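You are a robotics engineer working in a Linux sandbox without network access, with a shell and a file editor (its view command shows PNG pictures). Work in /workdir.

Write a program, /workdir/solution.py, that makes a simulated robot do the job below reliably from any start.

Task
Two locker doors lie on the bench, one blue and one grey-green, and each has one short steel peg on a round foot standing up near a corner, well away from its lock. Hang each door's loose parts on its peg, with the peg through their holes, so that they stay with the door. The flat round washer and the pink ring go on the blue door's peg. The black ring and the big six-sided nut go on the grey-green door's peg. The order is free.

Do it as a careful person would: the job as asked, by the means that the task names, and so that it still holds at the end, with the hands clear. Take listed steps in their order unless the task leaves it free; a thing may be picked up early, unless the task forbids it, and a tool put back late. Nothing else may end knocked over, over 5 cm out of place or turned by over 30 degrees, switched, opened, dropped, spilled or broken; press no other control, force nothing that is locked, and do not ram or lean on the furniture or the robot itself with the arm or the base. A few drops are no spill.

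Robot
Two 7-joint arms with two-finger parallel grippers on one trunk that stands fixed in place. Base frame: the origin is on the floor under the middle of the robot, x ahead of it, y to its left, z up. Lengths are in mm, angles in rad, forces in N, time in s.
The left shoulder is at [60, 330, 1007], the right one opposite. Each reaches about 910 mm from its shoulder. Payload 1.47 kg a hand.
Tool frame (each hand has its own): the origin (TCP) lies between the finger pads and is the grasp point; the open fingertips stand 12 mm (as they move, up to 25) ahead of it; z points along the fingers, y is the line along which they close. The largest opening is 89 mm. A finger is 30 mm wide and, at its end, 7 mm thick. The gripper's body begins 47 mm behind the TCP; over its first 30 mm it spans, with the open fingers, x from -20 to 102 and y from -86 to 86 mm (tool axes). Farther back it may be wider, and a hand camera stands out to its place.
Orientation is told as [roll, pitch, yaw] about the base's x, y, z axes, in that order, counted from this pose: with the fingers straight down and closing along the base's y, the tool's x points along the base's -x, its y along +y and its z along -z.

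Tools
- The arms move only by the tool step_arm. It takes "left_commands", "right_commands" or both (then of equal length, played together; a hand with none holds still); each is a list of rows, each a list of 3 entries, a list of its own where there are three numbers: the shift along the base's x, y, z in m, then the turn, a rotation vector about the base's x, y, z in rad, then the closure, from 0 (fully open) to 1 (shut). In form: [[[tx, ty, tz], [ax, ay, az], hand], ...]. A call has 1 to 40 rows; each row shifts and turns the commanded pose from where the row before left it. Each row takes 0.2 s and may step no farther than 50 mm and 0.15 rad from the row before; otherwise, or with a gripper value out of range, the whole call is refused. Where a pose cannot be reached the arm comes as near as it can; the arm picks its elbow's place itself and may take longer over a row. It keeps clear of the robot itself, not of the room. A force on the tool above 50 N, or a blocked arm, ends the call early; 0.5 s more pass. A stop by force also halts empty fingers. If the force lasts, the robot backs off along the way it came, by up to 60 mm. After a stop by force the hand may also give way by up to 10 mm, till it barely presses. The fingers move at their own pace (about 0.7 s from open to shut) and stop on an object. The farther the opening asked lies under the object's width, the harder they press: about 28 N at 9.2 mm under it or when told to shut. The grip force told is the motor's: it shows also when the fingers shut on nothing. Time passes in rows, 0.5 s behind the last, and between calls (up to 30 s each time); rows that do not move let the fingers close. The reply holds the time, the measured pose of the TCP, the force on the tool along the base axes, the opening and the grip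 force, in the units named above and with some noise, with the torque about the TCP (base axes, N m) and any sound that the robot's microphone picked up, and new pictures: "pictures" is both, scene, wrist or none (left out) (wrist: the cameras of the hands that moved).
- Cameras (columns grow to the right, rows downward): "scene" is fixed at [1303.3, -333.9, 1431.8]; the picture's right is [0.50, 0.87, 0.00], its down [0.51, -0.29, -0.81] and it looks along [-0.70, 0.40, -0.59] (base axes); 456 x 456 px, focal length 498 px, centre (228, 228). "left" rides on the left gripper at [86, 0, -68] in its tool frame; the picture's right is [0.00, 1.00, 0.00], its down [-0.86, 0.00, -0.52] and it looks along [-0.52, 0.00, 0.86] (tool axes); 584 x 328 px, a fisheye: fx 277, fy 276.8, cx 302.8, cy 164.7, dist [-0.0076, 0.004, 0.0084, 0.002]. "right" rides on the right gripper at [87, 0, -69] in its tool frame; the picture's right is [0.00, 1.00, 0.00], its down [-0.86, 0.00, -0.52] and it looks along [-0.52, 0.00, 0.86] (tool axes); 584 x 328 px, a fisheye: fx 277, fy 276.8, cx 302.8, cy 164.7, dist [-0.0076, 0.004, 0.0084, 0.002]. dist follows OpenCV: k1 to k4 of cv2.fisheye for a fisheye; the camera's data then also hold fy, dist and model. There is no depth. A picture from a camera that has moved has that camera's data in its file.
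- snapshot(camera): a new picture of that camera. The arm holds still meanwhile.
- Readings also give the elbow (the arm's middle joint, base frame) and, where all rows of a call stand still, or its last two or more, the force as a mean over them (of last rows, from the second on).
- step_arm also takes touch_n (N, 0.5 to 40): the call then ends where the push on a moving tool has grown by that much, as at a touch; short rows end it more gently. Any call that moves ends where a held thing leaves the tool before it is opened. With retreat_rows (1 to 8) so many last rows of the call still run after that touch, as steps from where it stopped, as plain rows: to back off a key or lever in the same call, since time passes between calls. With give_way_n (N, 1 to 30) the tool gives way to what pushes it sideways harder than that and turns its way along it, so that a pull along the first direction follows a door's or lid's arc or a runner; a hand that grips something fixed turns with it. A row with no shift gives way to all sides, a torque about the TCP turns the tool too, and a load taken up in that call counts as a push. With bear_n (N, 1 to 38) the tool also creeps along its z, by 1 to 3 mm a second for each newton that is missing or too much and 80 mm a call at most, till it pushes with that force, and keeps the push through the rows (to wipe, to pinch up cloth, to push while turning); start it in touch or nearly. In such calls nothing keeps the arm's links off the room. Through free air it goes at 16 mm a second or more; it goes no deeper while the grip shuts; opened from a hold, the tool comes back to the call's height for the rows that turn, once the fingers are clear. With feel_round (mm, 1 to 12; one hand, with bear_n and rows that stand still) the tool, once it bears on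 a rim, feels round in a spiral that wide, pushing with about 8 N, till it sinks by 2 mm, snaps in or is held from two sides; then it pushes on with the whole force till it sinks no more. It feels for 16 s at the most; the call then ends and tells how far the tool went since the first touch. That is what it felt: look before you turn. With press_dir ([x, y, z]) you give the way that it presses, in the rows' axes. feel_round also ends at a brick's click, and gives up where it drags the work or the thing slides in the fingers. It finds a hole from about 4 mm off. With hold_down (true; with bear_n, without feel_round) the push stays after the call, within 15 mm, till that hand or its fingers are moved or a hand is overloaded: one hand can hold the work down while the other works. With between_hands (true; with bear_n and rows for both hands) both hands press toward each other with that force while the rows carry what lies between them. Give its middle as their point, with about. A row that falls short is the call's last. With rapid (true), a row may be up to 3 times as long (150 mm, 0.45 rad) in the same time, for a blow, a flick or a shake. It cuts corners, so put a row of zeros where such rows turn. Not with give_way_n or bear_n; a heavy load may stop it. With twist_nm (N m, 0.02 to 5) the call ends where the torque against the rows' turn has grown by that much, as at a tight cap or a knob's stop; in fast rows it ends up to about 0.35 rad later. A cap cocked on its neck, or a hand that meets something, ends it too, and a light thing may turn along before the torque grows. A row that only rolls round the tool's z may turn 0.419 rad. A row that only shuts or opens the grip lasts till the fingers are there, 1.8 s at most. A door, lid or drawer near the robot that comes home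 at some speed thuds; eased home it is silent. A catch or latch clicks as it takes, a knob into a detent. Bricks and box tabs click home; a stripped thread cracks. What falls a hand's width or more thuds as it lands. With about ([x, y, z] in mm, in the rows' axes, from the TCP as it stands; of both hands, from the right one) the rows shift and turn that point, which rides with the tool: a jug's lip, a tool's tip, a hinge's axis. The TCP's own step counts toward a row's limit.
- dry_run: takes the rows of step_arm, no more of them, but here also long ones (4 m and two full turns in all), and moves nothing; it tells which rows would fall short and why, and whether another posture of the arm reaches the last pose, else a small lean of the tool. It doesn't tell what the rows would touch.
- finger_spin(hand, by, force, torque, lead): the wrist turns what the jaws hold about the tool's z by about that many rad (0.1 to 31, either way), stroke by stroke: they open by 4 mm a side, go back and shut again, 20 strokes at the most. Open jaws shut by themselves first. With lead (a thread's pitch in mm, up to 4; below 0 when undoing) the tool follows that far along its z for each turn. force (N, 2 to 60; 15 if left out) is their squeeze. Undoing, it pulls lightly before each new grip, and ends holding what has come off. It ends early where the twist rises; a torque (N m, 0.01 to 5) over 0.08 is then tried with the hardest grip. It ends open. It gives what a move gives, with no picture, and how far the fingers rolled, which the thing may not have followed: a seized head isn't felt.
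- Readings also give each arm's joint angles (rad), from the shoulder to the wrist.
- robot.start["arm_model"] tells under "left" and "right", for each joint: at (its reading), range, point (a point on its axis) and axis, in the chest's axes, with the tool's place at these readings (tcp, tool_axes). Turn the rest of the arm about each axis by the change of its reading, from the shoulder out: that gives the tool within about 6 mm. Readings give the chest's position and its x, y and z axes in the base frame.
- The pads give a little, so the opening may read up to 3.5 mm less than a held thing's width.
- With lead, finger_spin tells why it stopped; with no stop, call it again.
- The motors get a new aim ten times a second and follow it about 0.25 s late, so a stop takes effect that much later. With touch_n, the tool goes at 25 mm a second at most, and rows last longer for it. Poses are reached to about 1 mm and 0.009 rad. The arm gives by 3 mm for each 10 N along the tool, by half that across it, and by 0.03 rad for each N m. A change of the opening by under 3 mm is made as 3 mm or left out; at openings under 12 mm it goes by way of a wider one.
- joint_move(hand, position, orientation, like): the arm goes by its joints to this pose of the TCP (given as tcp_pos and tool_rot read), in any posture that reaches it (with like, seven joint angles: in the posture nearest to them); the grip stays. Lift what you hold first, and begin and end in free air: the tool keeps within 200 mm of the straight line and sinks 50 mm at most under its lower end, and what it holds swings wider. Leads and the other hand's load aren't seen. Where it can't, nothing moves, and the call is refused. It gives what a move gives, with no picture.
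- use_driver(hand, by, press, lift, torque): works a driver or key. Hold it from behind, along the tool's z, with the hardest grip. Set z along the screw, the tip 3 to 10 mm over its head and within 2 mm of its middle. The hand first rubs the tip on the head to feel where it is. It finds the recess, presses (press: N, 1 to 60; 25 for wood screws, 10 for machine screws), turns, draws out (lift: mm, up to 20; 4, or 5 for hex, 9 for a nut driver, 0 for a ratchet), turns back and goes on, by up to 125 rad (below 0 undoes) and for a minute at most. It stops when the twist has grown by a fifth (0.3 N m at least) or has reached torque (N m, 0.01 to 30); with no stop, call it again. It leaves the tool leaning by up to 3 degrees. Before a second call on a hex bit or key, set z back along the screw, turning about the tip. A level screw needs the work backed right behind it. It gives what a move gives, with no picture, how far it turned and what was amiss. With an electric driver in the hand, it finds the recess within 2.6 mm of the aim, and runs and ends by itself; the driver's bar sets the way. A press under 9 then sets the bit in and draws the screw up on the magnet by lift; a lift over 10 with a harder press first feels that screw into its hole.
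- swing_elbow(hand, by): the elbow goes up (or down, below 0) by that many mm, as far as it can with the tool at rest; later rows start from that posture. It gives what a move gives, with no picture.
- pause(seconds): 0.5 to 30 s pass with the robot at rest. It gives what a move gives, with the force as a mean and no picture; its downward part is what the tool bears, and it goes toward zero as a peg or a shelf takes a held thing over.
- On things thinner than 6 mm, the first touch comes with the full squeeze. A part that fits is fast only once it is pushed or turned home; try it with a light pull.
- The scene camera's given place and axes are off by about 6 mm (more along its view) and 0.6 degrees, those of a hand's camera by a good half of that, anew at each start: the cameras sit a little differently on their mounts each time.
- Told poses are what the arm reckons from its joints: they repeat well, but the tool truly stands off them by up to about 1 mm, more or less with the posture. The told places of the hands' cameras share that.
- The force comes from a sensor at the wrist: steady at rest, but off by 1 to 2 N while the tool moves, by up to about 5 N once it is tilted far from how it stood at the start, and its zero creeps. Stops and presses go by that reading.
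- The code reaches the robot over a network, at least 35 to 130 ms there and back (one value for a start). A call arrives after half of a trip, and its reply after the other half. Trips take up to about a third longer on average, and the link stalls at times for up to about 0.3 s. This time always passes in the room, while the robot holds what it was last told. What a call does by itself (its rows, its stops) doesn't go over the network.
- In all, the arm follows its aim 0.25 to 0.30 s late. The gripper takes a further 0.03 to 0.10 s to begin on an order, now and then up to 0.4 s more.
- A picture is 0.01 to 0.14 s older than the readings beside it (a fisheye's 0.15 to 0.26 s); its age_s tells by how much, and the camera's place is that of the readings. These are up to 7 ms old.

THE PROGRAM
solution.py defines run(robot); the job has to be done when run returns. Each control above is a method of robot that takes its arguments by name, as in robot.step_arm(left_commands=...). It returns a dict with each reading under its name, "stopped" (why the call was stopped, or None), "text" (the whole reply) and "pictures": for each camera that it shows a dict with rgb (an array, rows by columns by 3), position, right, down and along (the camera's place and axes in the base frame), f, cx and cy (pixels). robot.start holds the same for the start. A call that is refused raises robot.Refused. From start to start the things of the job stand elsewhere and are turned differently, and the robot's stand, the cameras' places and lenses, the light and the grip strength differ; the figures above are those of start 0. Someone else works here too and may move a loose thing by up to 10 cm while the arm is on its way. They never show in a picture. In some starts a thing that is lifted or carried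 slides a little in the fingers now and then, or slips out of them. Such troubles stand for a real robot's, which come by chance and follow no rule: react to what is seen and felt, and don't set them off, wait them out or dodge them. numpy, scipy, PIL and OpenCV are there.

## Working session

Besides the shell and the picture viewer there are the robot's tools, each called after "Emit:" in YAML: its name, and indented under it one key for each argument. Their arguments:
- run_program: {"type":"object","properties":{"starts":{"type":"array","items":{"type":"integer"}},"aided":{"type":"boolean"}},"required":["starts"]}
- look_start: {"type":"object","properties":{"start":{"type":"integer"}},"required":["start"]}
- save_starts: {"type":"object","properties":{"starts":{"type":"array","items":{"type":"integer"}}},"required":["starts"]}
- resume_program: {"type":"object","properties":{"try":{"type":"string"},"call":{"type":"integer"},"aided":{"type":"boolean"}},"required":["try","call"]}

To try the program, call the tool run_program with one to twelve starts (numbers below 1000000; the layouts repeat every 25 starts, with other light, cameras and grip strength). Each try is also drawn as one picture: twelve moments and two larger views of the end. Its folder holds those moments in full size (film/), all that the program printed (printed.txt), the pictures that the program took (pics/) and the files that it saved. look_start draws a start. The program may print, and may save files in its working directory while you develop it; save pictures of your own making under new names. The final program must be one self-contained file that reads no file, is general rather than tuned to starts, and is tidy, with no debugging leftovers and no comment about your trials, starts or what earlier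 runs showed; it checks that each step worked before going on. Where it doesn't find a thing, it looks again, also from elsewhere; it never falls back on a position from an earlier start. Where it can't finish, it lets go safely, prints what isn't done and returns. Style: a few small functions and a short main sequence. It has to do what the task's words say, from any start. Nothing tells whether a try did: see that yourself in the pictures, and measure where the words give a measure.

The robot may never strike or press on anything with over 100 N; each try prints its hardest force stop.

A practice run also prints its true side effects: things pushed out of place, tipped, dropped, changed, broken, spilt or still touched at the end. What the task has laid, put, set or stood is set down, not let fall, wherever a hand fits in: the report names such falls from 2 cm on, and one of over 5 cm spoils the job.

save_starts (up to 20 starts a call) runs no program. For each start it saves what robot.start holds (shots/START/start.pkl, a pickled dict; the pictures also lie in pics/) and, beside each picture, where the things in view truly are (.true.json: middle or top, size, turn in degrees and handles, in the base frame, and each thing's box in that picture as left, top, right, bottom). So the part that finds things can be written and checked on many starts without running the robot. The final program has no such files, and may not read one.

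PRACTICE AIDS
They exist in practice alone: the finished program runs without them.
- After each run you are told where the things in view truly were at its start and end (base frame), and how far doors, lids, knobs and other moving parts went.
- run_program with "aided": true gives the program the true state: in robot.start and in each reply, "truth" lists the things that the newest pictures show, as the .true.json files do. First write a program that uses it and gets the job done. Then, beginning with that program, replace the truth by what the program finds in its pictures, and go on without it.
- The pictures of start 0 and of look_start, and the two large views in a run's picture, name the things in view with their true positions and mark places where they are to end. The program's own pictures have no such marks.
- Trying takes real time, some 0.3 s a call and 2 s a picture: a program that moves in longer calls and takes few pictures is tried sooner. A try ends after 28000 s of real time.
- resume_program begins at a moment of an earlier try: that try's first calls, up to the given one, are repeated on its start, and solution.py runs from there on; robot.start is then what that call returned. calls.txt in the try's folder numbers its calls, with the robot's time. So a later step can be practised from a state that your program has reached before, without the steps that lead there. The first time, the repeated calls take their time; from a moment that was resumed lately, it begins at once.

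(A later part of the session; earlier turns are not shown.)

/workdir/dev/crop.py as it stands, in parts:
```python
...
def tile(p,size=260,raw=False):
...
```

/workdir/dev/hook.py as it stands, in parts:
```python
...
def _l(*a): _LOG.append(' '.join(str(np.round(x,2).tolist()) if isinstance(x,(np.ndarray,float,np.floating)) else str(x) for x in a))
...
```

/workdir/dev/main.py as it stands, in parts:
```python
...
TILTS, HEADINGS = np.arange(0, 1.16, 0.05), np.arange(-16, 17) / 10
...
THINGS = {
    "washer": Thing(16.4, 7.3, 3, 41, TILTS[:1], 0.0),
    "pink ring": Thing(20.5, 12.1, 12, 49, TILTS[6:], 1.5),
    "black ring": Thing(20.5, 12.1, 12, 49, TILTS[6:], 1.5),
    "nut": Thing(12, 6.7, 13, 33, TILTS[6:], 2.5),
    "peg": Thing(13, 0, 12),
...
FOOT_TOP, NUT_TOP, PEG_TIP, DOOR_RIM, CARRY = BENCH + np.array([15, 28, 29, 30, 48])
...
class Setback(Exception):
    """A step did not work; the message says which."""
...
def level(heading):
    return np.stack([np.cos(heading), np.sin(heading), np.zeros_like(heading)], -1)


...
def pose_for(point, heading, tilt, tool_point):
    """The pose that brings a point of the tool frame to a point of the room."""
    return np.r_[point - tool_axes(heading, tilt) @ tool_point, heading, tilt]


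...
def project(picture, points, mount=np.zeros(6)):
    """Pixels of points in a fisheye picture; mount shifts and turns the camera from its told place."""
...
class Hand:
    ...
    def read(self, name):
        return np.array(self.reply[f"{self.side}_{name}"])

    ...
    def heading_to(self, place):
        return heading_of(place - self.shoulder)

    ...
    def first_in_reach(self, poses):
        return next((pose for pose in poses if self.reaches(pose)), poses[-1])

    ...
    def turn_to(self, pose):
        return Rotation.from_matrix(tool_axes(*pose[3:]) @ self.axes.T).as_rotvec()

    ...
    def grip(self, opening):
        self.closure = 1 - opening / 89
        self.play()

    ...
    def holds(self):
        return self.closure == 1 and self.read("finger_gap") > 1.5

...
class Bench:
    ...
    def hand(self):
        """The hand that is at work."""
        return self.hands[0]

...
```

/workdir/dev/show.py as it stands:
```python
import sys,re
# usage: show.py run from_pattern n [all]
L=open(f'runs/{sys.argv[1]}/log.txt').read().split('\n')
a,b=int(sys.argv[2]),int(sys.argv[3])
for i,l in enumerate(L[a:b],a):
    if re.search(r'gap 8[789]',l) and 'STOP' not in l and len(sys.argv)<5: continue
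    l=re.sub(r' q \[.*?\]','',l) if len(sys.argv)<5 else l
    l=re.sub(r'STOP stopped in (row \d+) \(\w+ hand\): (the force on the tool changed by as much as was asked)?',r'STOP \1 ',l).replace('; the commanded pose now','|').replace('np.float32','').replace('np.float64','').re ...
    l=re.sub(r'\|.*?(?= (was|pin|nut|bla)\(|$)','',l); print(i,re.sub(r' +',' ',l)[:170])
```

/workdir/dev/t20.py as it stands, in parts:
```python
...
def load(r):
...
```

Emit:
run_program:
  starts: [103,116,128,153]
  aided: false

```text
start 103: the program ran to its end; ended at 459 s after 237 calls; force stops 0; side effects: none; picture: runs/027_start103/film.png
truly, at the start (base frame, mm): washer middle [691.0, 162.0, 781.0], turned -142.0 degrees; blue locker door's stay stud middle [620.0, 53.0, 796.0], turned -90.0 degrees; handle ring middle [583.0, -253.0, 786.0], turned 119.0 degrees; black handle ring middle [929.0, -218.0, 786.0], turned -167.0 degrees; teal locker door's stay stud middle [620.0, -417.0, 796.0], turned -90.0 degrees; big nut middle [500.0, -285.0, 786.0], turned -174.0 degrees; near latch rod of the blue locker door middle [622.0, -105.0, 793.0], slid to 0.0 (shut 0.0, open 16.0)
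truly, at the end (base frame, mm): washer middle [620.0, 53.0, 796.0], turned -172.0 degrees; blue locker door's stay stud middle [620.0, 53.0, 796.0], turned -90.0 degrees; handle ring middle [619.0, 54.0, 804.0], turned 157.0 degrees; black handle ring middle [622.0, -415.0, 801.0], turned 166.0 degrees; teal locker door's stay stud middle [620.0, -417.0, 796.0], turned -90.0 degrees; big nut middle [622.0, -415.0, 801.0], turned 166.0 degrees; slotted screw middle [660.0, -547.0, 822.0], turned 90.0 degrees; near latch rod of the teal locker door middle [622.0, -575.0, 793.0], slid to 0.0 (shut 0.0, open 16.0); lock cover middle [760.0, -547.0, 804.0], turned -90.0 degrees; teal locker door middle [760.0, -502.0, 795.0], turned -90.0 degrees
truly, parts that move: near latch rod of the blue locker door slides from 0 (shut) to 16 (open) mm: 0 at the start, 0 to 0 on the way, 0 at the end; near latch rod of the teal locker door slides from 0 (shut) to 16 (open) mm: 0 at the start, 0 to 0 on the way, 0 at the end; middle bench drawer slides from 0 (shut) to 328 (open) mm: 0 at the start, 0 to 0 on the way, 0 at the end; right bench drawer slides from 0 (shut) to 328 (open) mm: 0 at the start, 0 to 0 on the way, 0 at the end; far latch rod of the teal locker door slides from 0 (shut) to 16 (open) mm: 0 at the start, 0 to 0 on the way, 0 at the end; latch spindle of the blue locker door turns from 0 (shut) to 60 (open) degrees: 0 at the start, 0 to 0 on the way, 0 at the end; far latch rod of the blue locker door slides from 0 (shut) to 16 (open) mm: -0 at the start, -0 to -0 on the way, 0 at the end; nuts drawer slides from 0 (shut) to 131 (open) mm: 0 at the start, 0 to 0 on the way, 0 at the end
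Setback with the nut: the fingers did not get it.
Setback with the black ring: there was no room for the fingers.

start 116: the program ran to its end; ended at 384 s after 192 calls; force stops 0; side effects: none; picture: runs/027_start116/film.png
truly, at the start (base frame, mm): washer middle [635.0, 392.0, 781.0], turned 53.0 degrees; blue locker door's stay stud middle [608.0, 95.0, 796.0], turned -90.0 degrees; handle ring middle [615.0, -187.0, 786.0], turned -34.0 degrees; black handle ring middle [895.0, -244.0, 786.0], turned -105.0 degrees; teal locker door's stay stud middle [608.0, -375.0, 796.0], turned -90.0 degrees; big nut middle [771.0, -226.0, 786.0], turned 107.0 degrees; near latch rod of the blue locker door middle [610.0, -63.0, 793.0], slid to 0.0 (shut 0.0, open 16.0)
truly, at the end (base frame, mm): washer middle [608.0, 96.0, 796.0], turned 23.0 degrees; blue locker door's stay stud middle [608.0, 95.0, 796.0], turned -90.0 degrees; handle ring middle [607.0, 96.0, 804.0], turned -82.0 degrees; black handle ring middle [610.0, -373.0, 801.0], turned -127.0 degrees; teal locker door's stay stud middle [608.0, -375.0, 796.0], turned -90.0 degrees; big nut middle [610.0, -373.0, 801.0], turned 113.0 degrees; near latch rod of the teal locker door middle [610.0, -533.0, 793.0], slid to 0.0 (shut 0.0, open 16.0); slotted screw middle [648.0, -505.0, 822.0], turned 90.0 degrees; lock cover middle [748.0, -505.0, 804.0], turned -90.0 degrees; teal locker door middle [748.0, -460.0, 795.0], turned -90.0 degrees
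truly, parts that move: near latch rod of the blue locker door slides from 0 (shut) to 16 (open) mm: 0 at the start, 0 to 0 on the way, 0 at the end; near latch rod of the teal locker door slides from 0 (shut) to 16 (open) mm: 0 at the start, 0 to 0 on the way, 0 at the end; far latch rod of the teal locker door slides from 0 (shut) to 16 (open) mm: 0 at the start, 0 to 0 on the way, -0 at the end; middle bench drawer slides from 0 (shut) to 328 (open) mm: 0 at the start, 0 to 0 on the way, 0 at the end; latch spindle of the blue locker door turns from 0 (shut) to 60 (open) degrees: 0 at the start, 0 to 0 on the way, 0 at the end; far latch rod of the blue locker door slides from 0 (shut) to 16 (open) mm: -0 at the start, -0 to -0 on the way, 0 at the end; left bench drawer slides from 0 (shut) to 328 (open) mm: 0 at the start, 0 to 0 on the way, 0 at the end; vice jaw slides from 0 (shut) to 80 (open) mm: 0 at the start, 0 to 0 on the way, 0 at the end

start 128: the program ran to its end; ended at 476 s after 241 calls; force stops 0; side effects: none; picture: runs/027_start128/film.png
truly, at the start (base frame, mm): washer middle [691.0, 162.0, 781.0], turned -142.0 degrees; blue locker door's stay stud middle [620.0, 53.0, 796.0], turned -90.0 degrees; handle ring middle [583.0, -253.0, 786.0], turned 119.0 degrees; black handle ring middle [929.0, -218.0, 786.0], turned -167.0 degrees; teal locker door's stay stud middle [620.0, -417.0, 796.0], turned -90.0 degrees; big nut middle [500.0, -285.0, 786.0], turned -174.0 degrees; near latch rod of the blue locker door middle [622.0, -105.0, 793.0], slid to 0.0 (shut 0.0, open 16.0)
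truly, at the end (base frame, mm): washer middle [619.0, 53.0, 796.0], turned 175.0 degrees; blue locker door's stay stud middle [620.0, 53.0, 796.0], turned -90.0 degrees; handle ring middle [619.0, 54.0, 804.0], turned 155.0 degrees; black handle ring middle [621.0, -415.0, 801.0], turned 168.0 degrees; teal locker door's stay stud middle [620.0, -417.0, 796.0], turned -90.0 degrees; big nut middle [621.0, -415.0, 801.0], turned 168.0 degrees; slotted screw middle [660.0, -547.0, 822.0], turned 90.0 degrees; near latch rod of the teal locker door middle [622.0, -575.0, 793.0], slid to 0.0 (shut 0.0, open 16.0); lock cover middle [760.0, -547.0, 804.0], turned -90.0 degrees; teal locker door middle [760.0, -502.0, 795.0], turned -90.0 degrees
truly, parts that move: near latch rod of the blue locker door slides from 0 (shut) to 16 (open) mm: 0 at the start, 0 to 0 on the way, 0 at the end; near latch rod of the teal locker door slides from 0 (shut) to 16 (open) mm: 0 at the start, 0 to 0 on the way, 0 at the end; middle bench drawer slides from 0 (shut) to 328 (open) mm: 0 at the start, 0 to 0 on the way, 0 at the end; right bench drawer slides from 0 (shut) to 328 (open) mm: 0 at the start, 0 to 0 on the way, 0 at the end; far latch rod of the teal locker door slides from 0 (shut) to 16 (open) mm: 0 at the start, 0 to 0 on the way, 0 at the end; latch spindle of the blue locker door turns from 0 (shut) to 60 (open) degrees: 0 at the start, 0 to 0 on the way, 0 at the end; far latch rod of the blue locker door slides from 0 (shut) to 16 (open) mm: -0 at the start, -0 to -0 on the way, 0 at the end; nuts drawer slides from 0 (shut) to 131 (open) mm: 0 at the start, 0 to 0 on the way, 0 at the end
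Setback with the black ring: there was no room for the fingers.
Setback with the black ring: it did not come up with the fingers.

start 153: the program ran to its end; ended at 479 s after 238 calls; force stops 0; side effects: none; picture: runs/027_start153/film.png
truly, at the start (base frame, mm): washer middle [691.0, 162.0, 781.0], turned -142.0 degrees; blue locker door's stay stud middle [620.0, 53.0, 796.0], turned -90.0 degrees; handle ring middle [583.0, -253.0, 786.0], turned 119.0 degrees; black handle ring middle [929.0, -218.0, 786.0], turned -167.0 degrees; teal locker door's stay stud middle [620.0, -417.0, 796.0], turned -90.0 degrees; big nut middle [500.0, -285.0, 786.0], turned -174.0 degrees; near latch rod of the blue locker door middle [622.0, -105.0, 793.0], slid to 0.0 (shut 0.0, open 16.0); blue locker door middle [760.0, -32.0, 795.0], turned -90.0 degrees; latch spindle of the blue locker door middle [760.0, -77.0, 809.0], turned to 0.0 degrees (shut 0.0, open 60.0)
truly, at the end (base frame, mm): washer middle [620.0, 53.0, 796.0], turned -156.0 degrees; blue locker door's stay stud middle [620.0, 53.0, 796.0], turned -90.0 degrees; handle ring middle [621.0, 53.0, 804.0], turned 154.0 degrees; black handle ring middle [621.0, -415.0, 801.0], turned 168.0 degrees; teal locker door's stay stud middle [620.0, -417.0, 796.0], turned -90.0 degrees; big nut middle [621.0, -415.0, 801.0], turned 168.0 degrees; slotted screw middle [660.0, -547.0, 822.0], turned 90.0 degrees; near latch rod of the teal locker door middle [622.0, -575.0, 793.0], slid to 0.0 (shut 0.0, open 16.0); lock cover middle [760.0, -547.0, 804.0], turned -90.0 degrees; teal locker door middle [760.0, -502.0, 795.0], turned -90.0 degrees
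truly, parts that move: near latch rod of the blue locker door slides from 0 (shut) to 16 (open) mm: 0 at the start, 0 to 0 on the way, 0 at the end; latch spindle of the blue locker door turns from 0 (shut) to 60 (open) degrees: 0 at the start, 0 to 0 on the way, 0 at the end; near latch rod of the teal locker door slides from 0 (shut) to 16 (open) mm: 0 at the start, 0 to 0 on the way, 0 at the end; middle bench drawer slides from 0 (shut) to 328 (open) mm: 0 at the start, 0 to 0 on the way, 0 at the end; right bench drawer slides from 0 (shut) to 328 (open) mm: 0 at the start, 0 to 0 on the way, 0 at the end; far latch rod of the teal locker door slides from 0 (shut) to 16 (open) mm: 0 at the start, 0 to 0 on the way, 0 at the end; far latch rod of the blue locker door slides from 0 (shut) to 16 (open) mm: -0 at the start, -0 to -0 on the way, 0 at the end; left bench drawer slides from 0 (shut) to 328 (open) mm: 0 at the start, 0 to 0 on the way, 0 at the end
Setback with the washer: the fingers did not get it.
Setback with the black ring: there was no room for the fingers.
```

```bash
cd /workdir && r=027_start128; n=$(grep -n "it did not come up" runs/$r/log.txt | head -1 | cut -d: -f1); python3 dev/show.py $r $((n-14)) $((n)) | cut -c1-140
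cat > dev/stress.py <<'E'


# ======== development only: let go of parts on the way, to exercise the recovery ========
_rng=np.random.default_rng(); _drops={}
_hang=hang
def hang(bench,hand,name,held,door):
    if _drops.get(name,0)<2 and _rng.random()<0.7 and hand.holds():
        _drops[name]=_drops.get(name,0)+1
        peg=bench.pegs[door]; hd=hand.heading_to(peg)
        goal=np.r_[peg[:2],CARRY+THINGS[name].height]-58*level(hd)
        pose=hand.first_in_reach([pose_for(goal,hd,t,held) for t in hand.tilt+TILTS[:5]])
        sh,tn=pose[:3]-hand.tcp,hand.turn_to(pose); n=int(np.ceil(max(norm(sh)/40,norm(tn)/.14)))
        k=int(_rng.integers(0,n+1)); op=1-(hand.read('finger_gap')+8)/89
        rows=[[(sh/n/1000*(i<n)).tolist(),(tn/n*(i<n)).tolist(),1.0 if i<k else op] for i in range(k+2)]
        hand.reply=hand.robot.step_arm(**{hand.side+'_commands':rows})
        _l('FORCED DROP',name,k,n); _print('drop',name,k,n,end='; ')
        hand.grip(0)
        raise Setback('x')
    return _hang(bench,hand,name,held,door)
_print2=print
def print(*a):
    if a[0].endswith(': x.'): return
    if a[0].startswith('Setback'): _l('PRINT',*a); _print(a[0][17:60],end='; ')
    else: _print2(*a)
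E
cat dev/main.py dev/hook.py dev/stress.py > solution.py && python3 -c "import solution"
```

```text
313 PLAN_GRASP [889.15 -237.24 792.13] [619.29 -418.19 795.24]
314 PLAN_GRASP -> [886.01 -237.59 809.63 0.11 0.55]
316  356.3 r tcp [886.5 -237.5 864.9] rot [0.0 0.55 -3.02] gap 49.0 F [0.6 0.9 -0.3] 
317  364.5 r tcp [886.1 -237.3 807.5] rot [0.0 0.55 -3.02] gap 49.0 F [0.8 0.5 0.7] STOP row 38 
318  366.0 r tcp [886.2 -237.3 807.5] rot [0.0 0.55 -3.02] gap 49.0 F [0.8 0.6 0.2] PIC56 
319  366.8 r tcp [886.2 -237.2 808.5] rot [0.0 0.55 -3.02] gap 49.0 F [0.9 0.7 -0.1] 
320  368.4 r tcp [886.3 -238.0 809.3] rot [0.0 0.55 -3.02] gap 36.0 F [0.7 0.7 -0.4] 
321 LIFT
322  369.2 r tcp [886.1 -237.8 811.1] rot [0.0 0.55 -3.02] gap 36.0 F [0.7 1.0 -0.7] 
323  372.7 r tcp [886.4 -237.8 859.4] rot [0.0 0.55 -3.02] gap 0.0 F [0.9 0.7 -0.5] STOP row 13 the held thing left the tool; the commanded 
324  373.7 r tcp [886.3 -237.6 859.4] rot [0.0 0.55 -3.02] gap 10.1 F [1.0 0.7 -0.5] 
325  374.6 r tcp [886.3 -237.6 859.4] rot [0.0 0.55 -3.02] gap 10.1 F [1.0 0.7 -0.6] 
326 LIFT SETBACK it did not come up with the fingers
```

Emit:
run_program:
  starts: [0,1,4,6,9,13,15,16]
  aided: true

```text
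start 0: the program ran to its end; ended at 1490 s after 770 calls; force stops 0; side effects: pink ring tipped; black ring tipped; picture: runs/028_start0/film.png
truly, at the start (base frame, mm): washer middle [722.0, 383.0, 781.0], turned 85.0 degrees; blue locker door's stay stud middle [754.0, 145.0, 796.0], turned -90.0 degrees; handle ring middle [624.0, 8.0, 786.0], turned -152.0 degrees; black handle ring middle [850.0, -165.0, 786.0], turned -94.0 degrees; teal locker door's stay stud middle [754.0, -325.0, 796.0], turned -90.0 degrees; big nut middle [692.0, -120.0, 786.0], turned -154.0 degrees; near latch rod of the blue locker door middle [756.0, -13.0, 793.0], slid to 0.0 (shut 0.0, open 16.0)
truly, at the end (base frame, mm): blue locker door's stay stud middle [754.0, 145.0, 796.0], turned -90.0 degrees; handle ring middle [755.0, 145.0, 804.0], turned -56.0 degrees; black handle ring middle [756.0, -324.0, 803.0], turned -4.0 degrees; teal locker door's stay stud middle [754.0, -325.0, 796.0], turned -90.0 degrees; big nut middle [756.0, -324.0, 801.0], turned -124.0 degrees; near latch rod of the teal locker door middle [756.0, -483.0, 793.0], slid to 0.0 (shut 0.0, open 16.0)
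truly, parts that move: near latch rod of the blue locker door slides from 0 (shut) to 16 (open) mm: 0 at the start, 0 to 0 on the way, 0 at the end; near latch rod of the teal locker door slides from 0 (shut) to 16 (open) mm: 0 at the start, 0 to 0 on the way, 0 at the end; middle bench drawer slides from 0 (shut) to 328 (open) mm: 0 at the start, 0 to 0 on the way, 0 at the end; right bench drawer slides from 0 (shut) to 328 (open) mm: 0 at the start, 0 to 0 on the way, 0 at the end; far latch rod of the teal locker door slides from 0 (shut) to 16 (open) mm: 0 at the start, 0 to 0 on the way, 0 at the end; latch spindle of the blue locker door turns from 0 (shut) to 60 (open) degrees: 0 at the start, 0 to 0 on the way, 0 at the end; far latch rod of the blue locker door slides from 0 (shut) to 16 (open) mm: -0 at the start, -0 to -0 on the way, 0 at the end; left bench drawer slides from 0 (shut) to 328 (open) mm: 0 at the start, 0 to 0 on the way, 0 at the end
drop washer 6 6; drop washer 1 2; drop pink ring 4 5; nut: stopped in row 5 (right hand): the hel; drop nut 0 1; black ring: it has to be taken by its flats; black ring: it has to be taken by its flats; drop black ring 4 6; black ring: there was no room for the finge; black ring: there was no room for the finge; black ring: there was no room for the finge; black ring: there was no room for the finge; black ring: it had to be laid flat.; drop black ring 3 4; black ring: there was no room for the finge; black ring: there was no room for the finge; black ring: there was no room for the finge; TRUE washer [0, 0] z795 t0 | pink ring [1, 0] z798 t180 | nut [2, 1] z795 t0 | black ring [2, 1] z797 t180

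start 1: the program ran to its end; ended at 848 s after 448 calls; force stops 0; side effects: none; picture: runs/028_start1/film.png
truly, at the start (base frame, mm): washer middle [817.0, 439.0, 781.0], turned 64.0 degrees; blue locker door's stay stud middle [720.0, 110.0, 796.0], turned -90.0 degrees; handle ring middle [727.0, -167.0, 786.0], turned 129.0 degrees; black handle ring middle [853.0, -186.0, 786.0], turned 6.0 degrees; teal locker door's stay stud middle [720.0, -360.0, 796.0], turned -90.0 degrees; big nut middle [668.0, -209.0, 786.0], turned 70.0 degrees; near latch rod of the teal locker door middle [722.0, -518.0, 793.0], slid to 0.0 (shut 0.0, open 16.0); near latch rod of the blue locker door middle [722.0, -48.0, 793.0], slid to 0.0 (shut 0.0, open 16.0); teal locker door middle [860.0, -445.0, 795.0], turned -90.0 degrees; lock cover middle [860.0, -490.0, 804.0], turned -90.0 degrees; middle bench drawer middle [740.0, -190.0, 650.0], slid to 0.0 (shut 0.0, open 328.0); latch spindle of the blue locker door middle [860.0, -20.0, 809.0], turned to 0.0 degrees (shut 0.0, open 60.0)
truly, at the end (base frame, mm): washer middle [720.0, 110.0, 796.0], turned -32.0 degrees; blue locker door's stay stud middle [720.0, 110.0, 796.0], turned -90.0 degrees; handle ring middle [719.0, 111.0, 804.0], turned 94.0 degrees; black handle ring middle [722.0, -358.0, 801.0], turned -2.0 degrees; teal locker door's stay stud middle [720.0, -360.0, 796.0], turned -90.0 degrees; big nut middle [722.0, -358.0, 801.0], turned 58.0 degrees; near latch rod of the teal locker door middle [722.0, -518.0, 793.0], slid to -0.0 (shut 0.0, open 16.0)
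truly, parts that move: near latch rod of the teal locker door slides from 0 (shut) to 16 (open) mm: 0 at the start, 0 to 0 on the way, -0 at the end; near latch rod of the blue locker door slides from 0 (shut) to 16 (open) mm: 0 at the start, 0 to 0 on the way, 0 at the end; middle bench drawer slides from 0 (shut) to 328 (open) mm: 0 at the start, 0 to 0 on the way, 0 at the end; latch spindle of the blue locker door turns from 0 (shut) to 60 (open) degrees: 0 at the start, 0 to 0 on the way, 0 at the end; far latch rod of the teal locker door slides from 0 (shut) to 16 (open) mm: 0 at the start, 0 to 0 on the way, 0 at the end; right bench drawer slides from 0 (shut) to 328 (open) mm: 0 at the start, 0 to 0 on the way, 0 at the end; far latch rod of the blue locker door slides from 0 (shut) to 16 (open) mm: -0 at the start, -0 to -0 on the way, 0 at the end; left bench drawer slides from 0 (shut) to 328 (open) mm: 0 at the start, 0 to 0 on the way, 0 at the end
washer: it had to be drawn nearer.; drop washer 6 9; washer: it had to be laid flat.; drop washer 0 5; drop black ring 5 7; black ring: it has to be taken by its flats; black ring: it lay on something and may be ; drop black ring 5 5; TRUE washer [0, 0] z795 t180 | pink ring [-1, 1] z798 t0 | nut [2, 2] z795 t0 | black ring [2, 2] z795 t0

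start 4: the program ran to its end; ended at 569 s after 306 calls; force stops 0; side effects: none; picture: runs/028_start4/film.png
truly, at the start (base frame, mm): washer middle [602.0, 218.0, 781.0], turned 139.0 degrees; blue locker door's stay stud middle [670.0, 63.0, 796.0], turned -90.0 degrees; handle ring middle [586.0, -300.0, 786.0], turned -41.0 degrees; black handle ring middle [869.0, -281.0, 786.0], turned -61.0 degrees; teal locker door's stay stud middle [670.0, -407.0, 796.0], turned -90.0 degrees; big nut middle [551.0, -500.0, 786.0], turned -176.0 degrees; near latch rod of the blue locker door middle [672.0, -95.0, 793.0], slid to 0.0 (shut 0.0, open 16.0); slotted screw middle [710.0, -537.0, 822.0], turned 90.0 degrees; latch spindle of the blue locker door middle [810.0, -67.0, 809.0], turned to 0.0 degrees (shut 0.0, open 60.0); near latch rod of the teal locker door middle [672.0, -565.0, 793.0], slid to 0.0 (shut 0.0, open 16.0); blue locker door middle [810.0, -22.0, 795.0], turned -90.0 degrees; lock cover middle [810.0, -537.0, 804.0], turned -90.0 degrees; teal locker door middle [810.0, -492.0, 795.0], turned -90.0 degrees
truly, at the end (base frame, mm): washer middle [670.0, 62.0, 796.0], turned 116.0 degrees; blue locker door's stay stud middle [670.0, 63.0, 796.0], turned -90.0 degrees; handle ring middle [670.0, 64.0, 804.0], turned -84.0 degrees; black handle ring middle [670.0, -404.0, 801.0], turned -131.0 degrees; teal locker door's stay stud middle [670.0, -407.0, 796.0], turned -90.0 degrees; big nut middle [670.0, -404.0, 801.0], turned 169.0 degrees; near latch rod of the teal locker door middle [672.0, -565.0, 793.0], slid to 0.0 (shut 0.0, open 16.0); slotted screw middle [710.0, -537.0, 822.0], turned 90.0 degrees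; lock cover middle [810.0, -537.0, 804.0], turned -90.0 degrees; teal locker door middle [810.0, -492.0, 795.0], turned -90.0 degrees
truly, parts that move: near latch rod of the blue locker door slides from 0 (shut) to 16 (open) mm: 0 at the start, 0 to 0 on the way, 0 at the end; latch spindle of the blue locker door turns from 0 (shut) to 60 (open) degrees: 0 at the start, 0 to 0 on the way, 0 at the end; near latch rod of the teal locker door slides from 0 (shut) to 16 (open) mm: 0 at the start, 0 to 0 on the way, 0 at the end; middle bench drawer slides from 0 (shut) to 328 (open) mm: 0 at the start, 0 to 0 on the way, 0 at the end; far latch rod of the teal locker door slides from 0 (shut) to 16 (open) mm: 0 at the start, 0 to 0 on the way, 0 at the end; far latch rod of the blue locker door slides from 0 (shut) to 16 (open) mm: -0 at the start, -0 to -0 on the way, 0 at the end; left bench drawer slides from 0 (shut) to 328 (open) mm: 0 at the start, 0 to 0 on the way, 0 at the end; vice jaw slides from 0 (shut) to 80 (open) mm: 0 at the start, 0 to 0 on the way, 0 at the end
drop washer 1 4; drop pink ring 2 11; drop pink ring 5 7; TRUE washer [0, -1] z795 t0 | pink ring [0, 1] z798 t0 | nut [0, 3] z795 t0 | black ring [0, 3] z795 t0

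start 6: the program ran to its end; ended at 536 s after 271 calls; force stops 0; side effects: pink ring tipped; picture: runs/028_start6/film.png
truly, at the start (base frame, mm): washer middle [739.0, 430.0, 781.0], turned -18.0 degrees; blue locker door's stay stud middle [639.0, 195.0, 796.0], turned -90.0 degrees; handle ring middle [555.0, -82.0, 786.0], turned -101.0 degrees; black handle ring middle [806.0, -138.0, 786.0], turned 20.0 degrees; teal locker door's stay stud middle [639.0, -275.0, 796.0], turned -90.0 degrees; big nut middle [614.0, -175.0, 786.0], turned -62.0 degrees; near latch rod of the blue locker door middle [641.0, 37.0, 793.0], slid to 0.0 (shut 0.0, open 16.0); latch spindle of the blue locker door middle [779.0, 65.0, 809.0], turned to 0.0 degrees (shut 0.0, open 60.0); blue locker door middle [779.0, 110.0, 795.0], turned -90.0 degrees
truly, at the end (base frame, mm): washer middle [639.0, 195.0, 796.0], turned -36.0 degrees; blue locker door's stay stud middle [639.0, 195.0, 796.0], turned -90.0 degrees; handle ring middle [638.0, 196.0, 804.0], turned 47.0 degrees; black handle ring middle [641.0, -273.0, 801.0], turned 2.0 degrees; teal locker door's stay stud middle [639.0, -275.0, 796.0], turned -90.0 degrees; big nut middle [641.0, -273.0, 801.0], turned -58.0 degrees; near latch rod of the teal locker door middle [641.0, -433.0, 793.0], slid to 0.0 (shut 0.0, open 16.0); slotted screw middle [679.0, -405.0, 822.0], turned 90.0 degrees; lock cover middle [779.0, -405.0, 804.0], turned -90.0 degrees; teal locker door middle [779.0, -360.0, 795.0], turned -90.0 degrees
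truly, parts that move: near latch rod of the blue locker door slides from 0 (shut) to 16 (open) mm: 0 at the start, 0 to 0 on the way, 0 at the end; latch spindle of the blue locker door turns from 0 (shut) to 60 (open) degrees: 0 at the start, 0 to 0 on the way, 0 at the end; near latch rod of the teal locker door slides from 0 (shut) to 16 (open) mm: 0 at the start, 0 to 0 on the way, 0 at the end; right bench drawer slides from 0 (shut) to 328 (open) mm: 0 at the start, 0 to 0 on the way, 0 at the end; far latch rod of the teal locker door slides from 0 (shut) to 16 (open) mm: 0 at the start, 0 to 0 on the way, 0 at the end; middle bench drawer slides from 0 (shut) to 328 (open) mm: 0 at the start, 0 to 0 on the way, 0 at the end; far latch rod of the blue locker door slides from 0 (shut) to 16 (open) mm: -0 at the start, -0 to -0 on the way, 0 at the end; left bench drawer slides from 0 (shut) to 328 (open) mm: 0 at the start, 0 to 0 on the way, 0 at the end
drop pink ring 0 8; drop pink ring 2 8; pink ring: there was no room for the finger; TRUE washer [0, 0] z795 t0 | pink ring [-1, 1] z798 t180 | nut [2, 2] z795 t0 | black ring [2, 2] z795 t0

start 9: the program ran to its end; ended at 2530 s after 1373 calls; force stops 0; side effects: big nut tipped; black ring tipped; picture: runs/028_start9/film.png
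truly, at the start (base frame, mm): washer middle [544.0, 185.0, 781.0], turned -83.0 degrees; blue locker door's stay stud middle [620.0, 56.0, 796.0], turned -90.0 degrees; handle ring middle [556.0, -241.0, 786.0], turned 89.0 degrees; black handle ring middle [758.0, -296.0, 786.0], turned 75.0 degrees; teal locker door's stay stud middle [620.0, -414.0, 796.0], turned -90.0 degrees; big nut middle [703.0, -306.0, 786.0], turned 80.0 degrees; near latch rod of the blue locker door middle [622.0, -102.0, 793.0], slid to 0.0 (shut 0.0, open 16.0)
truly, at the end (base frame, mm): blue locker door's stay stud middle [620.0, 56.0, 796.0], turned -90.0 degrees; handle ring middle [620.0, 55.0, 804.0], turned 113.0 degrees; black handle ring middle [592.0, -391.0, 801.0], turned -68.0 degrees; teal locker door's stay stud middle [617.0, -417.0, 796.0], turned -89.0 degrees; big nut middle [619.0, -417.0, 801.0], turned -73.0 degrees; slotted screw middle [658.0, -547.0, 822.0], turned 91.0 degrees; near latch rod of the teal locker door middle [620.0, -575.0, 793.0], slid to 0.0 (shut 0.0, open 16.0); lock cover middle [758.0, -546.0, 804.0], turned -89.0 degrees; teal locker door middle [758.0, -501.0, 795.0], turned -89.0 degrees
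truly, parts that move: near latch rod of the blue locker door slides from 0 (shut) to 16 (open) mm: 0 at the start, 0 to 0 on the way, -0 at the end; near latch rod of the teal locker door slides from 0 (shut) to 16 (open) mm: 0 at the start, 0 to 0 on the way, 0 at the end; middle bench drawer slides from 0 (shut) to 328 (open) mm: 0 at the start, 0 to 0 on the way, 0 at the end; right bench drawer slides from 0 (shut) to 328 (open) mm: 0 at the start, 0 to 0 on the way, 0 at the end; far latch rod of the teal locker door slides from 0 (shut) to 16 (open) mm: 0 at the start, 0 to 0 on the way, 0 at the end; latch spindle of the blue locker door turns from 0 (shut) to 60 (open) degrees: 0 at the start, 0 to 0 on the way, -0 at the end; far latch rod of the blue locker door slides from 0 (shut) to 16 (open) mm: -0 at the start, -0 to -0 on the way, -0 at the end; left bench drawer slides from 0 (shut) to 328 (open) mm: 0 at the start, 0 to 0 on the way, 0 at the end
drop nut 2 5; nut: it had to be laid flat.; nut: it had to be laid flat.; nut: it did not come up with the fingers.; drop nut 8 9; nut: it did not go onto the peg.; black ring: the fingers did not get it.; black ring: it has to be taken by its flats; drop black ring 6 8; black ring: there was no room for the finge; black ring: there was no room for the finge; black ring: there was no room for the finge; black ring: it did not come up with the fin; black ring: there was no room for the finge; black ring: there was no room for the finge; black ring: there was no room for the finge; black ring: there was no room for the finge; black ring: there was no room for the finge; black ring: there was no room for the finge; black ring: it did not come up with the fin; black ring: there was no room for the finge; black ring: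 there was no room for the finge; The black ring is NOT seen on the grey-green door's peg.
TRUE washer [0, -1] z795 t0 | pink ring [0, -1] z798 t0 | nut [2, 0] z795 t180 | black ring [-25, 26] z774 t90

start 13: the program ran to its end; ended at 916 s after 480 calls; force stops 0; side effects: none; picture: runs/028_start13/film.png
truly, at the start (base frame, mm): washer middle [638.0, 447.0, 781.0], turned -7.0 degrees; blue locker door's stay stud middle [620.0, 102.0, 796.0], turned -90.0 degrees; handle ring middle [554.0, -170.0, 786.0], turned 27.0 degrees; black handle ring middle [806.0, -265.0, 786.0], turned 4.0 degrees; teal locker door's stay stud middle [620.0, -368.0, 796.0], turned -90.0 degrees; big nut middle [617.0, -170.0, 786.0], turned -69.0 degrees; near latch rod of the teal locker door middle [622.0, -526.0, 793.0], slid to 0.0 (shut 0.0, open 16.0); near latch rod of the blue locker door middle [622.0, -56.0, 793.0], slid to 0.0 (shut 0.0, open 16.0); teal locker door middle [760.0, -453.0, 795.0], turned -90.0 degrees; lock cover middle [760.0, -498.0, 804.0], turned -90.0 degrees; middle bench drawer middle [640.0, -190.0, 650.0], slid to 0.0 (shut 0.0, open 328.0)
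truly, at the end (base frame, mm): washer middle [620.0, 102.0, 796.0], turned -44.0 degrees; blue locker door's stay stud middle [620.0, 102.0, 796.0], turned -90.0 degrees; handle ring middle [621.0, 103.0, 804.0], turned 36.0 degrees; black handle ring middle [621.0, -366.0, 801.0], turned 113.0 degrees; teal locker door's stay stud middle [620.0, -368.0, 796.0], turned -90.0 degrees; big nut middle [621.0, -366.0, 801.0], turned -7.0 degrees; near latch rod of the teal locker door middle [622.0, -526.0, 793.0], slid to 0.0 (shut 0.0, open 16.0); slotted screw middle [660.0, -498.0, 822.0], turned 90.0 degrees; lock cover middle [760.0, -498.0, 804.0], turned -90.0 degrees; teal locker door middle [760.0, -453.0, 795.0], turned -90.0 degrees; right bench drawer middle [640.0, -684.0, 650.0], slid to 0.0 (shut 0.0, open 328.0)
truly, parts that move: near latch rod of the teal locker door slides from 0 (shut) to 16 (open) mm: 0 at the start, 0 to 0 on the way, 0 at the end; near latch rod of the blue locker door slides from 0 (shut) to 16 (open) mm: 0 at the start, 0 to 0 on the way, 0 at the end; middle bench drawer slides from 0 (shut) to 328 (open) mm: 0 at the start, 0 to 0 on the way, 0 at the end; right bench drawer slides from 0 (shut) to 328 (open) mm: 0 at the start, 0 to 0 on the way, 0 at the end; far latch rod of the teal locker door slides from 0 (shut) to 16 (open) mm: 0 at the start, 0 to 0 on the way, 0 at the end; latch spindle of the blue locker door turns from 0 (shut) to 60 (open) degrees: 0 at the start, 0 to 0 on the way, 0 at the end; far latch rod of the blue locker door slides from 0 (shut) to 16 (open) mm: -0 at the start, -0 to -0 on the way, 0 at the end; left bench drawer slides from 0 (shut) to 328 (open) mm: 0 at the start, 0 to 0 on the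 way, 0 at the end
washer: the fingers did not get it.; drop washer 0 9; drop washer 9 9; washer: there was no room for the fingers.; washer: there was no room for the fingers.; drop pink ring 5 8; drop black ring 7 9; black ring: there was no room for the finge; drop black ring 4 5; black ring: there was no room for the finge; TRUE washer [0, 0] z795 t0 | pink ring [1, 1] z798 t0 | nut [1, 2] z795 t0 | black ring [1, 2] z795 t0

start 15: the program ran to its end; ended at 638 s after 335 calls; force stops 0; side effects: none; picture: runs/028_start15/film.png
truly, at the start (base frame, mm): washer middle [578.0, 538.0, 781.0], turned -172.0 degrees; blue locker door's stay stud middle [559.0, 145.0, 796.0], turned -90.0 degrees; handle ring middle [621.0, -137.0, 786.0], turned 53.0 degrees; black handle ring middle [765.0, -173.0, 786.0], turned -78.0 degrees; teal locker door's stay stud middle [559.0, -325.0, 796.0], turned -90.0 degrees; big nut middle [597.0, -230.0, 786.0], turned 62.0 degrees; slotted screw middle [599.0, -455.0, 822.0], turned 90.0 degrees; near latch rod of the teal locker door middle [561.0, -483.0, 793.0], slid to 0.0 (shut 0.0, open 16.0); teal locker door middle [699.0, -410.0, 795.0], turned -90.0 degrees; lock cover middle [699.0, -455.0, 804.0], turned -90.0 degrees; near latch rod of the blue locker door middle [561.0, -13.0, 793.0], slid to 0.0 (shut 0.0, open 16.0); middle bench drawer middle [640.0, -190.0, 650.0], slid to 0.0 (shut 0.0, open 328.0); latch spindle of the blue locker door middle [699.0, 15.0, 809.0], turned to 0.0 degrees (shut 0.0, open 60.0); blue locker door middle [699.0, 60.0, 795.0], turned -90.0 degrees
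truly, at the end (base frame, mm): washer middle [558.0, 145.0, 796.0], turned 137.0 degrees; blue locker door's stay stud middle [559.0, 145.0, 796.0], turned -90.0 degrees; handle ring middle [558.0, 145.0, 804.0], turned 123.0 degrees; black handle ring middle [560.0, -323.0, 801.0], turned -62.0 degrees; teal locker door's stay stud middle [559.0, -325.0, 796.0], turned -90.0 degrees; big nut middle [560.0, -323.0, 801.0], turned -2.0 degrees; slotted screw middle [599.0, -455.0, 822.0], turned 90.0 degrees; near latch rod of the teal locker door middle [561.0, -483.0, 793.0], slid to 0.0 (shut 0.0, open 16.0); lock cover middle [699.0, -455.0, 804.0], turned -90.0 degrees; teal locker door middle [699.0, -410.0, 795.0], turned -90.0 degrees; hardwood block middle [779.0, -635.0, 805.0], turned -177.0 degrees; punch middle [799.0, -735.0, 791.0], turned -3.0 degrees; right bench drawer middle [640.0, -684.0, 650.0], slid to 0.0 (shut 0.0, open 328.0)
truly, parts that move: near latch rod of the teal locker door slides from 0 (shut) to 16 (open) mm: 0 at the start, 0 to 0 on the way, 0 at the end; near latch rod of the blue locker door slides from 0 (shut) to 16 (open) mm: 0 at the start, 0 to 0 on the way, 0 at the end; middle bench drawer slides from 0 (shut) to 328 (open) mm: 0 at the start, 0 to 0 on the way, 0 at the end; latch spindle of the blue locker door turns from 0 (shut) to 60 (open) degrees: 0 at the start, 0 to 0 on the way, -0 at the end; right bench drawer slides from 0 (shut) to 328 (open) mm: 0 at the start, 0 to 0 on the way, 0 at the end; far latch rod of the teal locker door slides from 0 (shut) to 16 (open) mm: 0 at the start, 0 to 0 on the way, 0 at the end; far latch rod of the blue locker door slides from 0 (shut) to 16 (open) mm: -0 at the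 start, -0 to -0 on the way, -0 at the end; left bench drawer slides from 0 (shut) to 328 (open) mm: 0 at the start, 0 to 0 on the way, 0 at the end
washer: the fingers did not get it.; drop pink ring 3 7; pink ring: there was no room for the finger; drop pink ring 3 5; pink ring: it lay on something and may be h; TRUE washer [-1, 0] z795 t0 | pink ring [-1, 0] z798 t0 | nut [1, 2] z795 t0 | black ring [1, 2] z795 t0

start 16: the program ran to its end; ended at 594 s after 314 calls; force stops 0; side effects: none; picture: runs/028_start16/film.png
truly, at the start (base frame, mm): washer middle [635.0, 392.0, 781.0], turned 53.0 degrees; blue locker door's stay stud middle [608.0, 95.0, 796.0], turned -90.0 degrees; handle ring middle [615.0, -187.0, 786.0], turned -34.0 degrees; black handle ring middle [895.0, -244.0, 786.0], turned -105.0 degrees; teal locker door's stay stud middle [608.0, -375.0, 796.0], turned -90.0 degrees; big nut middle [771.0, -226.0, 786.0], turned 107.0 degrees; near latch rod of the blue locker door middle [610.0, -63.0, 793.0], slid to 0.0 (shut 0.0, open 16.0); blue locker door middle [748.0, 10.0, 795.0], turned -90.0 degrees; latch spindle of the blue locker door middle [748.0, -35.0, 809.0], turned to 0.0 degrees (shut 0.0, open 60.0); slotted screw middle [648.0, -505.0, 822.0], turned 90.0 degrees; near latch rod of the teal locker door middle [610.0, -533.0, 793.0], slid to 0.0 (shut 0.0, open 16.0); left bench drawer middle [690.0, 253.0, 650.0], slid to 0.0 (shut 0.0, open 328.0)
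truly, at the end (base frame, mm): washer middle [607.0, 95.0, 796.0], turned 45.0 degrees; blue locker door's stay stud middle [608.0, 95.0, 796.0], turned -90.0 degrees; handle ring middle [607.0, 95.0, 804.0], turned -54.0 degrees; black handle ring middle [610.0, -373.0, 801.0], turned -128.0 degrees; teal locker door's stay stud middle [608.0, -375.0, 796.0], turned -90.0 degrees; big nut middle [610.0, -373.0, 801.0], turned 112.0 degrees; near latch rod of the teal locker door middle [610.0, -533.0, 793.0], slid to 0.0 (shut 0.0, open 16.0); slotted screw middle [648.0, -505.0, 822.0], turned 90.0 degrees; lock cover middle [748.0, -505.0, 804.0], turned -90.0 degrees; teal locker door middle [748.0, -460.0, 795.0], turned -90.0 degrees
truly, parts that move: near latch rod of the blue locker door slides from 0 (shut) to 16 (open) mm: 0 at the start, 0 to 0 on the way, -0 at the end; latch spindle of the blue locker door turns from 0 (shut) to 60 (open) degrees: 0 at the start, 0 to 0 on the way, -0 at the end; near latch rod of the teal locker door slides from 0 (shut) to 16 (open) mm: 0 at the start, 0 to 0 on the way, 0 at the end; left bench drawer slides from 0 (shut) to 328 (open) mm: 0 at the start, 0 to 0 on the way, 0 at the end; far latch rod of the teal locker door slides from 0 (shut) to 16 (open) mm: 0 at the start, 0 to 0 on the way, 0 at the end; middle bench drawer slides from 0 (shut) to 328 (open) mm: 0 at the start, 0 to 0 on the way, 0 at the end; far latch rod of the blue locker door slides from 0 (shut) to 16 (open) mm: -0 at the start, -0 to -0 on the way, -0 at the end; vice jaw slides from 0 (shut) to 80 (open) mm: 0 at the start, 0 to 0 on the way, 0 at the end
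washer: the fingers did not get it.; drop washer 4 9; drop washer 5 5; washer: there was no room for the fingers.; drop pink ring 6 7; TRUE washer [-1, 0] z795 t0 | pink ring [-1, 0] z798 t0 | nut [2, 2] z795 t0 | black ring [2, 2] z795 t0
```

```bash
cd /workdir && cat > /tmp/flip.py <<'E'
import sys,pickle,glob; sys.path.insert(0,'dev')
import main as M, numpy as np, cv2
from crop import tile
rows=[]
for r,name in (('028_start6','pink ring'),('028_start0','pink ring'),('028_start0','black ring'),('028_start9','nut')):
    P=pickle.load(open(f'runs/{r}/log.pkl','rb')); up=[];dn=[]
    for p in P:
        t=p['truth'].get(name)
        if not t: continue
        c=np.array([*t['centre'][:2],t['centre'][2]+6]); d=np.linalg.norm(p['position']-c)
        q=M.project(p,c,p['mount'])
        if d<135 and 40<q[0]<540 and 40<q[1]<290 and (t['tilt']<5 or t['tilt']>175) and p['gap']>30 and t['centre'][2]<795:
            p['fits']=[(name,c,None)]
            (up if t['tilt']<5 else dn).append(tile(p,250))
    print(r,name,len(up),len(dn))
    z=np.zeros((250,250,3),np.uint8)
    rows.append(np.hstack((up+[z]*2)[:2]+(dn+[z]*2)[:2]))
cv2.imwrite('/tmp/a.png',np.vstack(rows)[...,::-1])
E
python3 /tmp/flip.py
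```

```text
028_start6 pink ring 2 1
028_start0 pink ring 1 1
028_start0 black ring 3 2
028_start9 nut 1 4
```

View /tmp/a.png

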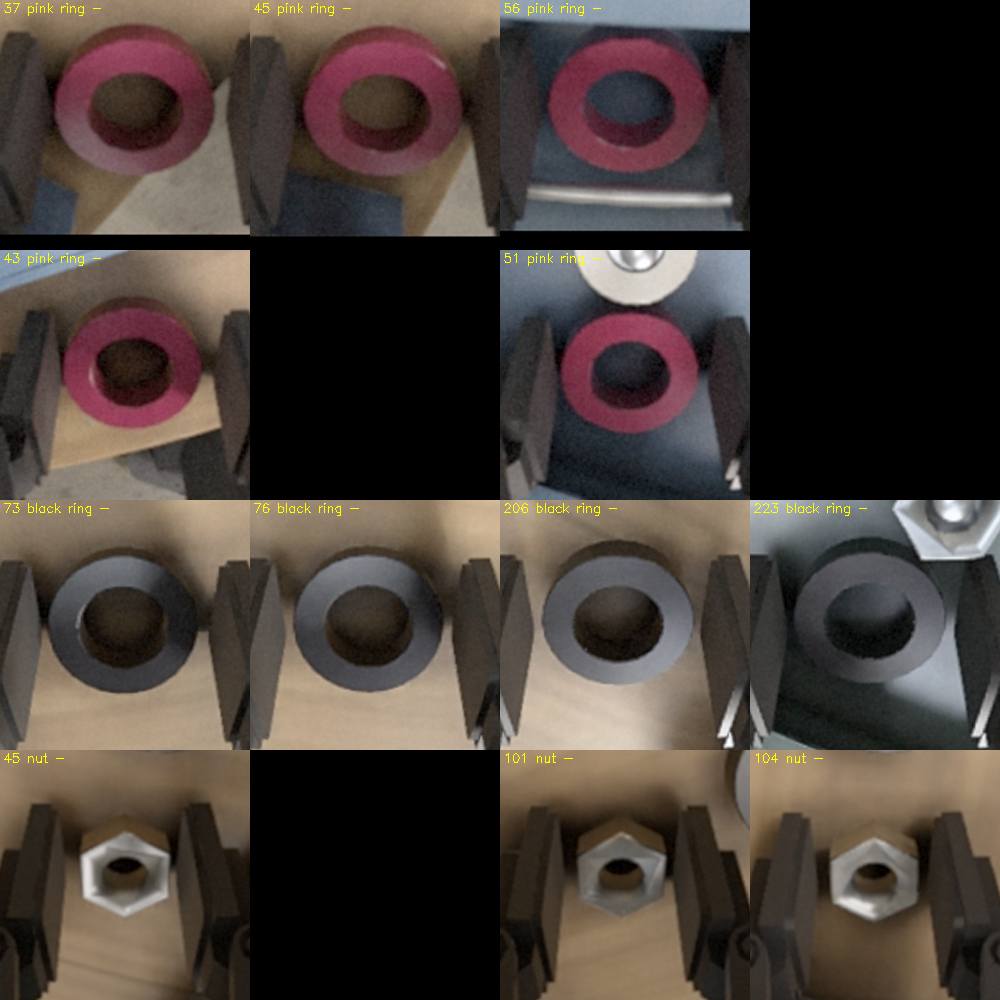

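```bash
cd /workdir && r=028_start9; n=$(grep -n "FORCED DROP black" runs/$r/log.txt | head -1 | cut -d: -f1); sed -n "$n,\$p" runs/$r/log.txt | grep -E "^(INSPECT ->|INSPECT SETB|LAY_FLAT|SET_ASIDE|PLAN_GRASP ->|PICK black|DRAG|LIFT SET)|STOP" | sed -E 's/ q \[[^]]*\]//; s/STOP stopped in (row [0-9]+).*(bla\([^)]*\)).*/STOP \2/; s/STOP stopped.*/STOP/; s/ rot \[[^]]*\]//; s/, / /g' | cut -c1-130 | awk '!/INSPECT SETB/' | head -48
```

```text
LAY_FLAT black ring
SET_ASIDE black ring [592.0 -385.22 795.0]
PLAN_GRASP -> [598.3 -397.72 805.4 -1.1 0.0]
  1110.8 r tcp [598.0 -397.2 828.2] gap 72.7 F [-0.4 0.5 0.3] STOP
SET_ASIDE SETBACK there was no room for the fingers
LAY_FLAT SETBACK there was no room for the fingers
LAY_FLAT black ring
SET_ASIDE black ring [591.48 -385.96 795.0]
PLAN_GRASP -> [595.07 -393.11 805.4 -1.1 0.0]
  1224.0 r tcp [594.9 -393.3 828.2] gap 72.7 F [-1.4 0.7 0.6] STOP
SET_ASIDE SETBACK there was no room for the fingers
LAY_FLAT SETBACK there was no room for the fingers
LAY_FLAT black ring
SET_ASIDE black ring [592.52 -385.15 795.0]
PLAN_GRASP -> [593.42 -386.94 805.4 -1.1 0.0]
  1343.4 r tcp [593.0 -387.0 828.1] gap 72.7 F [-1.2 0.5 0.7] STOP
SET_ASIDE SETBACK there was no room for the fingers
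LAY_FLAT SETBACK there was no room for the fingers
LAY_FLAT black ring
SET_ASIDE black ring [592.04 -385.46 795.0]
PLAN_GRASP -> [592.04 -385.46 805.4 -0.0 0.0]
  1455.4 r tcp [591.9 -385.2 801.2] gap 72.7 F [-0.5 0.4 0.3] STOP
  1463.8 r tcp [591.0 -380.5 812.0] gap 58.0 F [-2.7 -2.0 0.5] STOP bla(595,-389,775 y-75 t90)
  1465.7 r tcp [591.1 -380.3 811.8] gap 58.0 F [-0.8 -2.1 -0.8] STOP bla(595,-389,775 y-74 t90)
LIFT SETBACK it did not come up with the fingers
SET_ASIDE SETBACK it did not come up with the fingers
LAY_FLAT SETBACK it did not come up with the fingers
LAY_FLAT black ring
SET_ASIDE black ring [591.48 -385.95 795.0]
PLAN_GRASP -> [602.57 -397.48 805.4 -0.8 0.0]
  1587.6 r tcp [602.3 -397.1 828.2] gap 72.7 F [-0.6 0.2 0.5] STOP
SET_ASIDE SETBACK there was no room for the fingers
LAY_FLAT SETBACK there was no room for the fingers
LAY_FLAT black ring
SET_ASIDE black ring [591.73 -385.1 795.0]
PLAN_GRASP -> [590.29 -381.37 805.4 -1.2 0.0]
  1692.5 r tcp [590.5 -380.8 828.1] gap 72.7 F [-1.2 0.7 0.7] STOP
SET_ASIDE SETBACK there was no room for the fingers
LAY_FLAT SETBACK there was no room for the fingers
LAY_FLAT black ring
SET_ASIDE black ring [591.4 -386.19 795.0]
PLAN_GRASP -> [591.4 -386.19 805.4 1.39 0.0]
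  1815.0 r tcp [592.0 -386.0 828.1] gap 72.7 F [-1.0 0.7 0.1] STOP
SET_ASIDE SETBACK there was no room for the fingers
LAY_FLAT SETBACK there was no room for the fingers
LAY_FLAT black ring
SET_ASIDE black ring [590.96 -385.51 795.0]
PLAN_GRASP -> [590.96 -385.51 805.4 -1.6 0.0]
```

```bash
cd /workdir && python3 - <<'E'
import sys,pickle; sys.path.insert(0,'dev')
import main as M, numpy as np, cv2
from crop import tile
T=[]
for r in ('028_start9','028_start0'):
    P=pickle.load(open(f'runs/{r}/log.pkl','rb')); last=None; k=0
    for p in P:
        t=p['truth'].get('black ring')
        if not t or not 10<t['tilt']<170: continue
        c=np.array(t['centre'],float); d=np.linalg.norm(p['position']-c); q=M.project(p,c,p['mount'])
        key=(np.round(c/4).tolist(),t['tilt']//10)
        if d<230 and 80<q[0]<500 and 60<q[1]<270 and key!=last and k<5:
            last=key; k+=1; print(r,p['n'],c,t['tilt'],t['yaw'],p['truth'].get('tealpeg',{}).get('centre'))
            A=np.array([[1.7,0,140-1.7*q[0]],[0,1.7,140-1.7*q[1]]]); im=cv2.warpAffine(np.ascontiguousarray(p['rgb']),A,(280,280),flags=cv2.INTER_CUBIC)
            cv2.putText(im,f"{r[-2:]} {p['n']}",(3,12),0,.45,(255,255,0),1); T.append(im)
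T+=[T[0]*0]*(-len(T)%5)
cv2.imwrite('/tmp/a.png',np.vstack([np.hstack(T[i:i+5]) for i in range(0,len(T),5)])[...,::-1])
E
```

```text
028_start9 156 [ 596. -390.  801.] 90 -74.0 [620.0, -414.0, 796.0]
028_start9 427 [ 592. -391.  801.] 90 -68.0 [617.0, -417.0, 796.0]
028_start0 80 [ 730. -289.  801.] 90 -162.0 [754.0, -325.0, 796.0]
```

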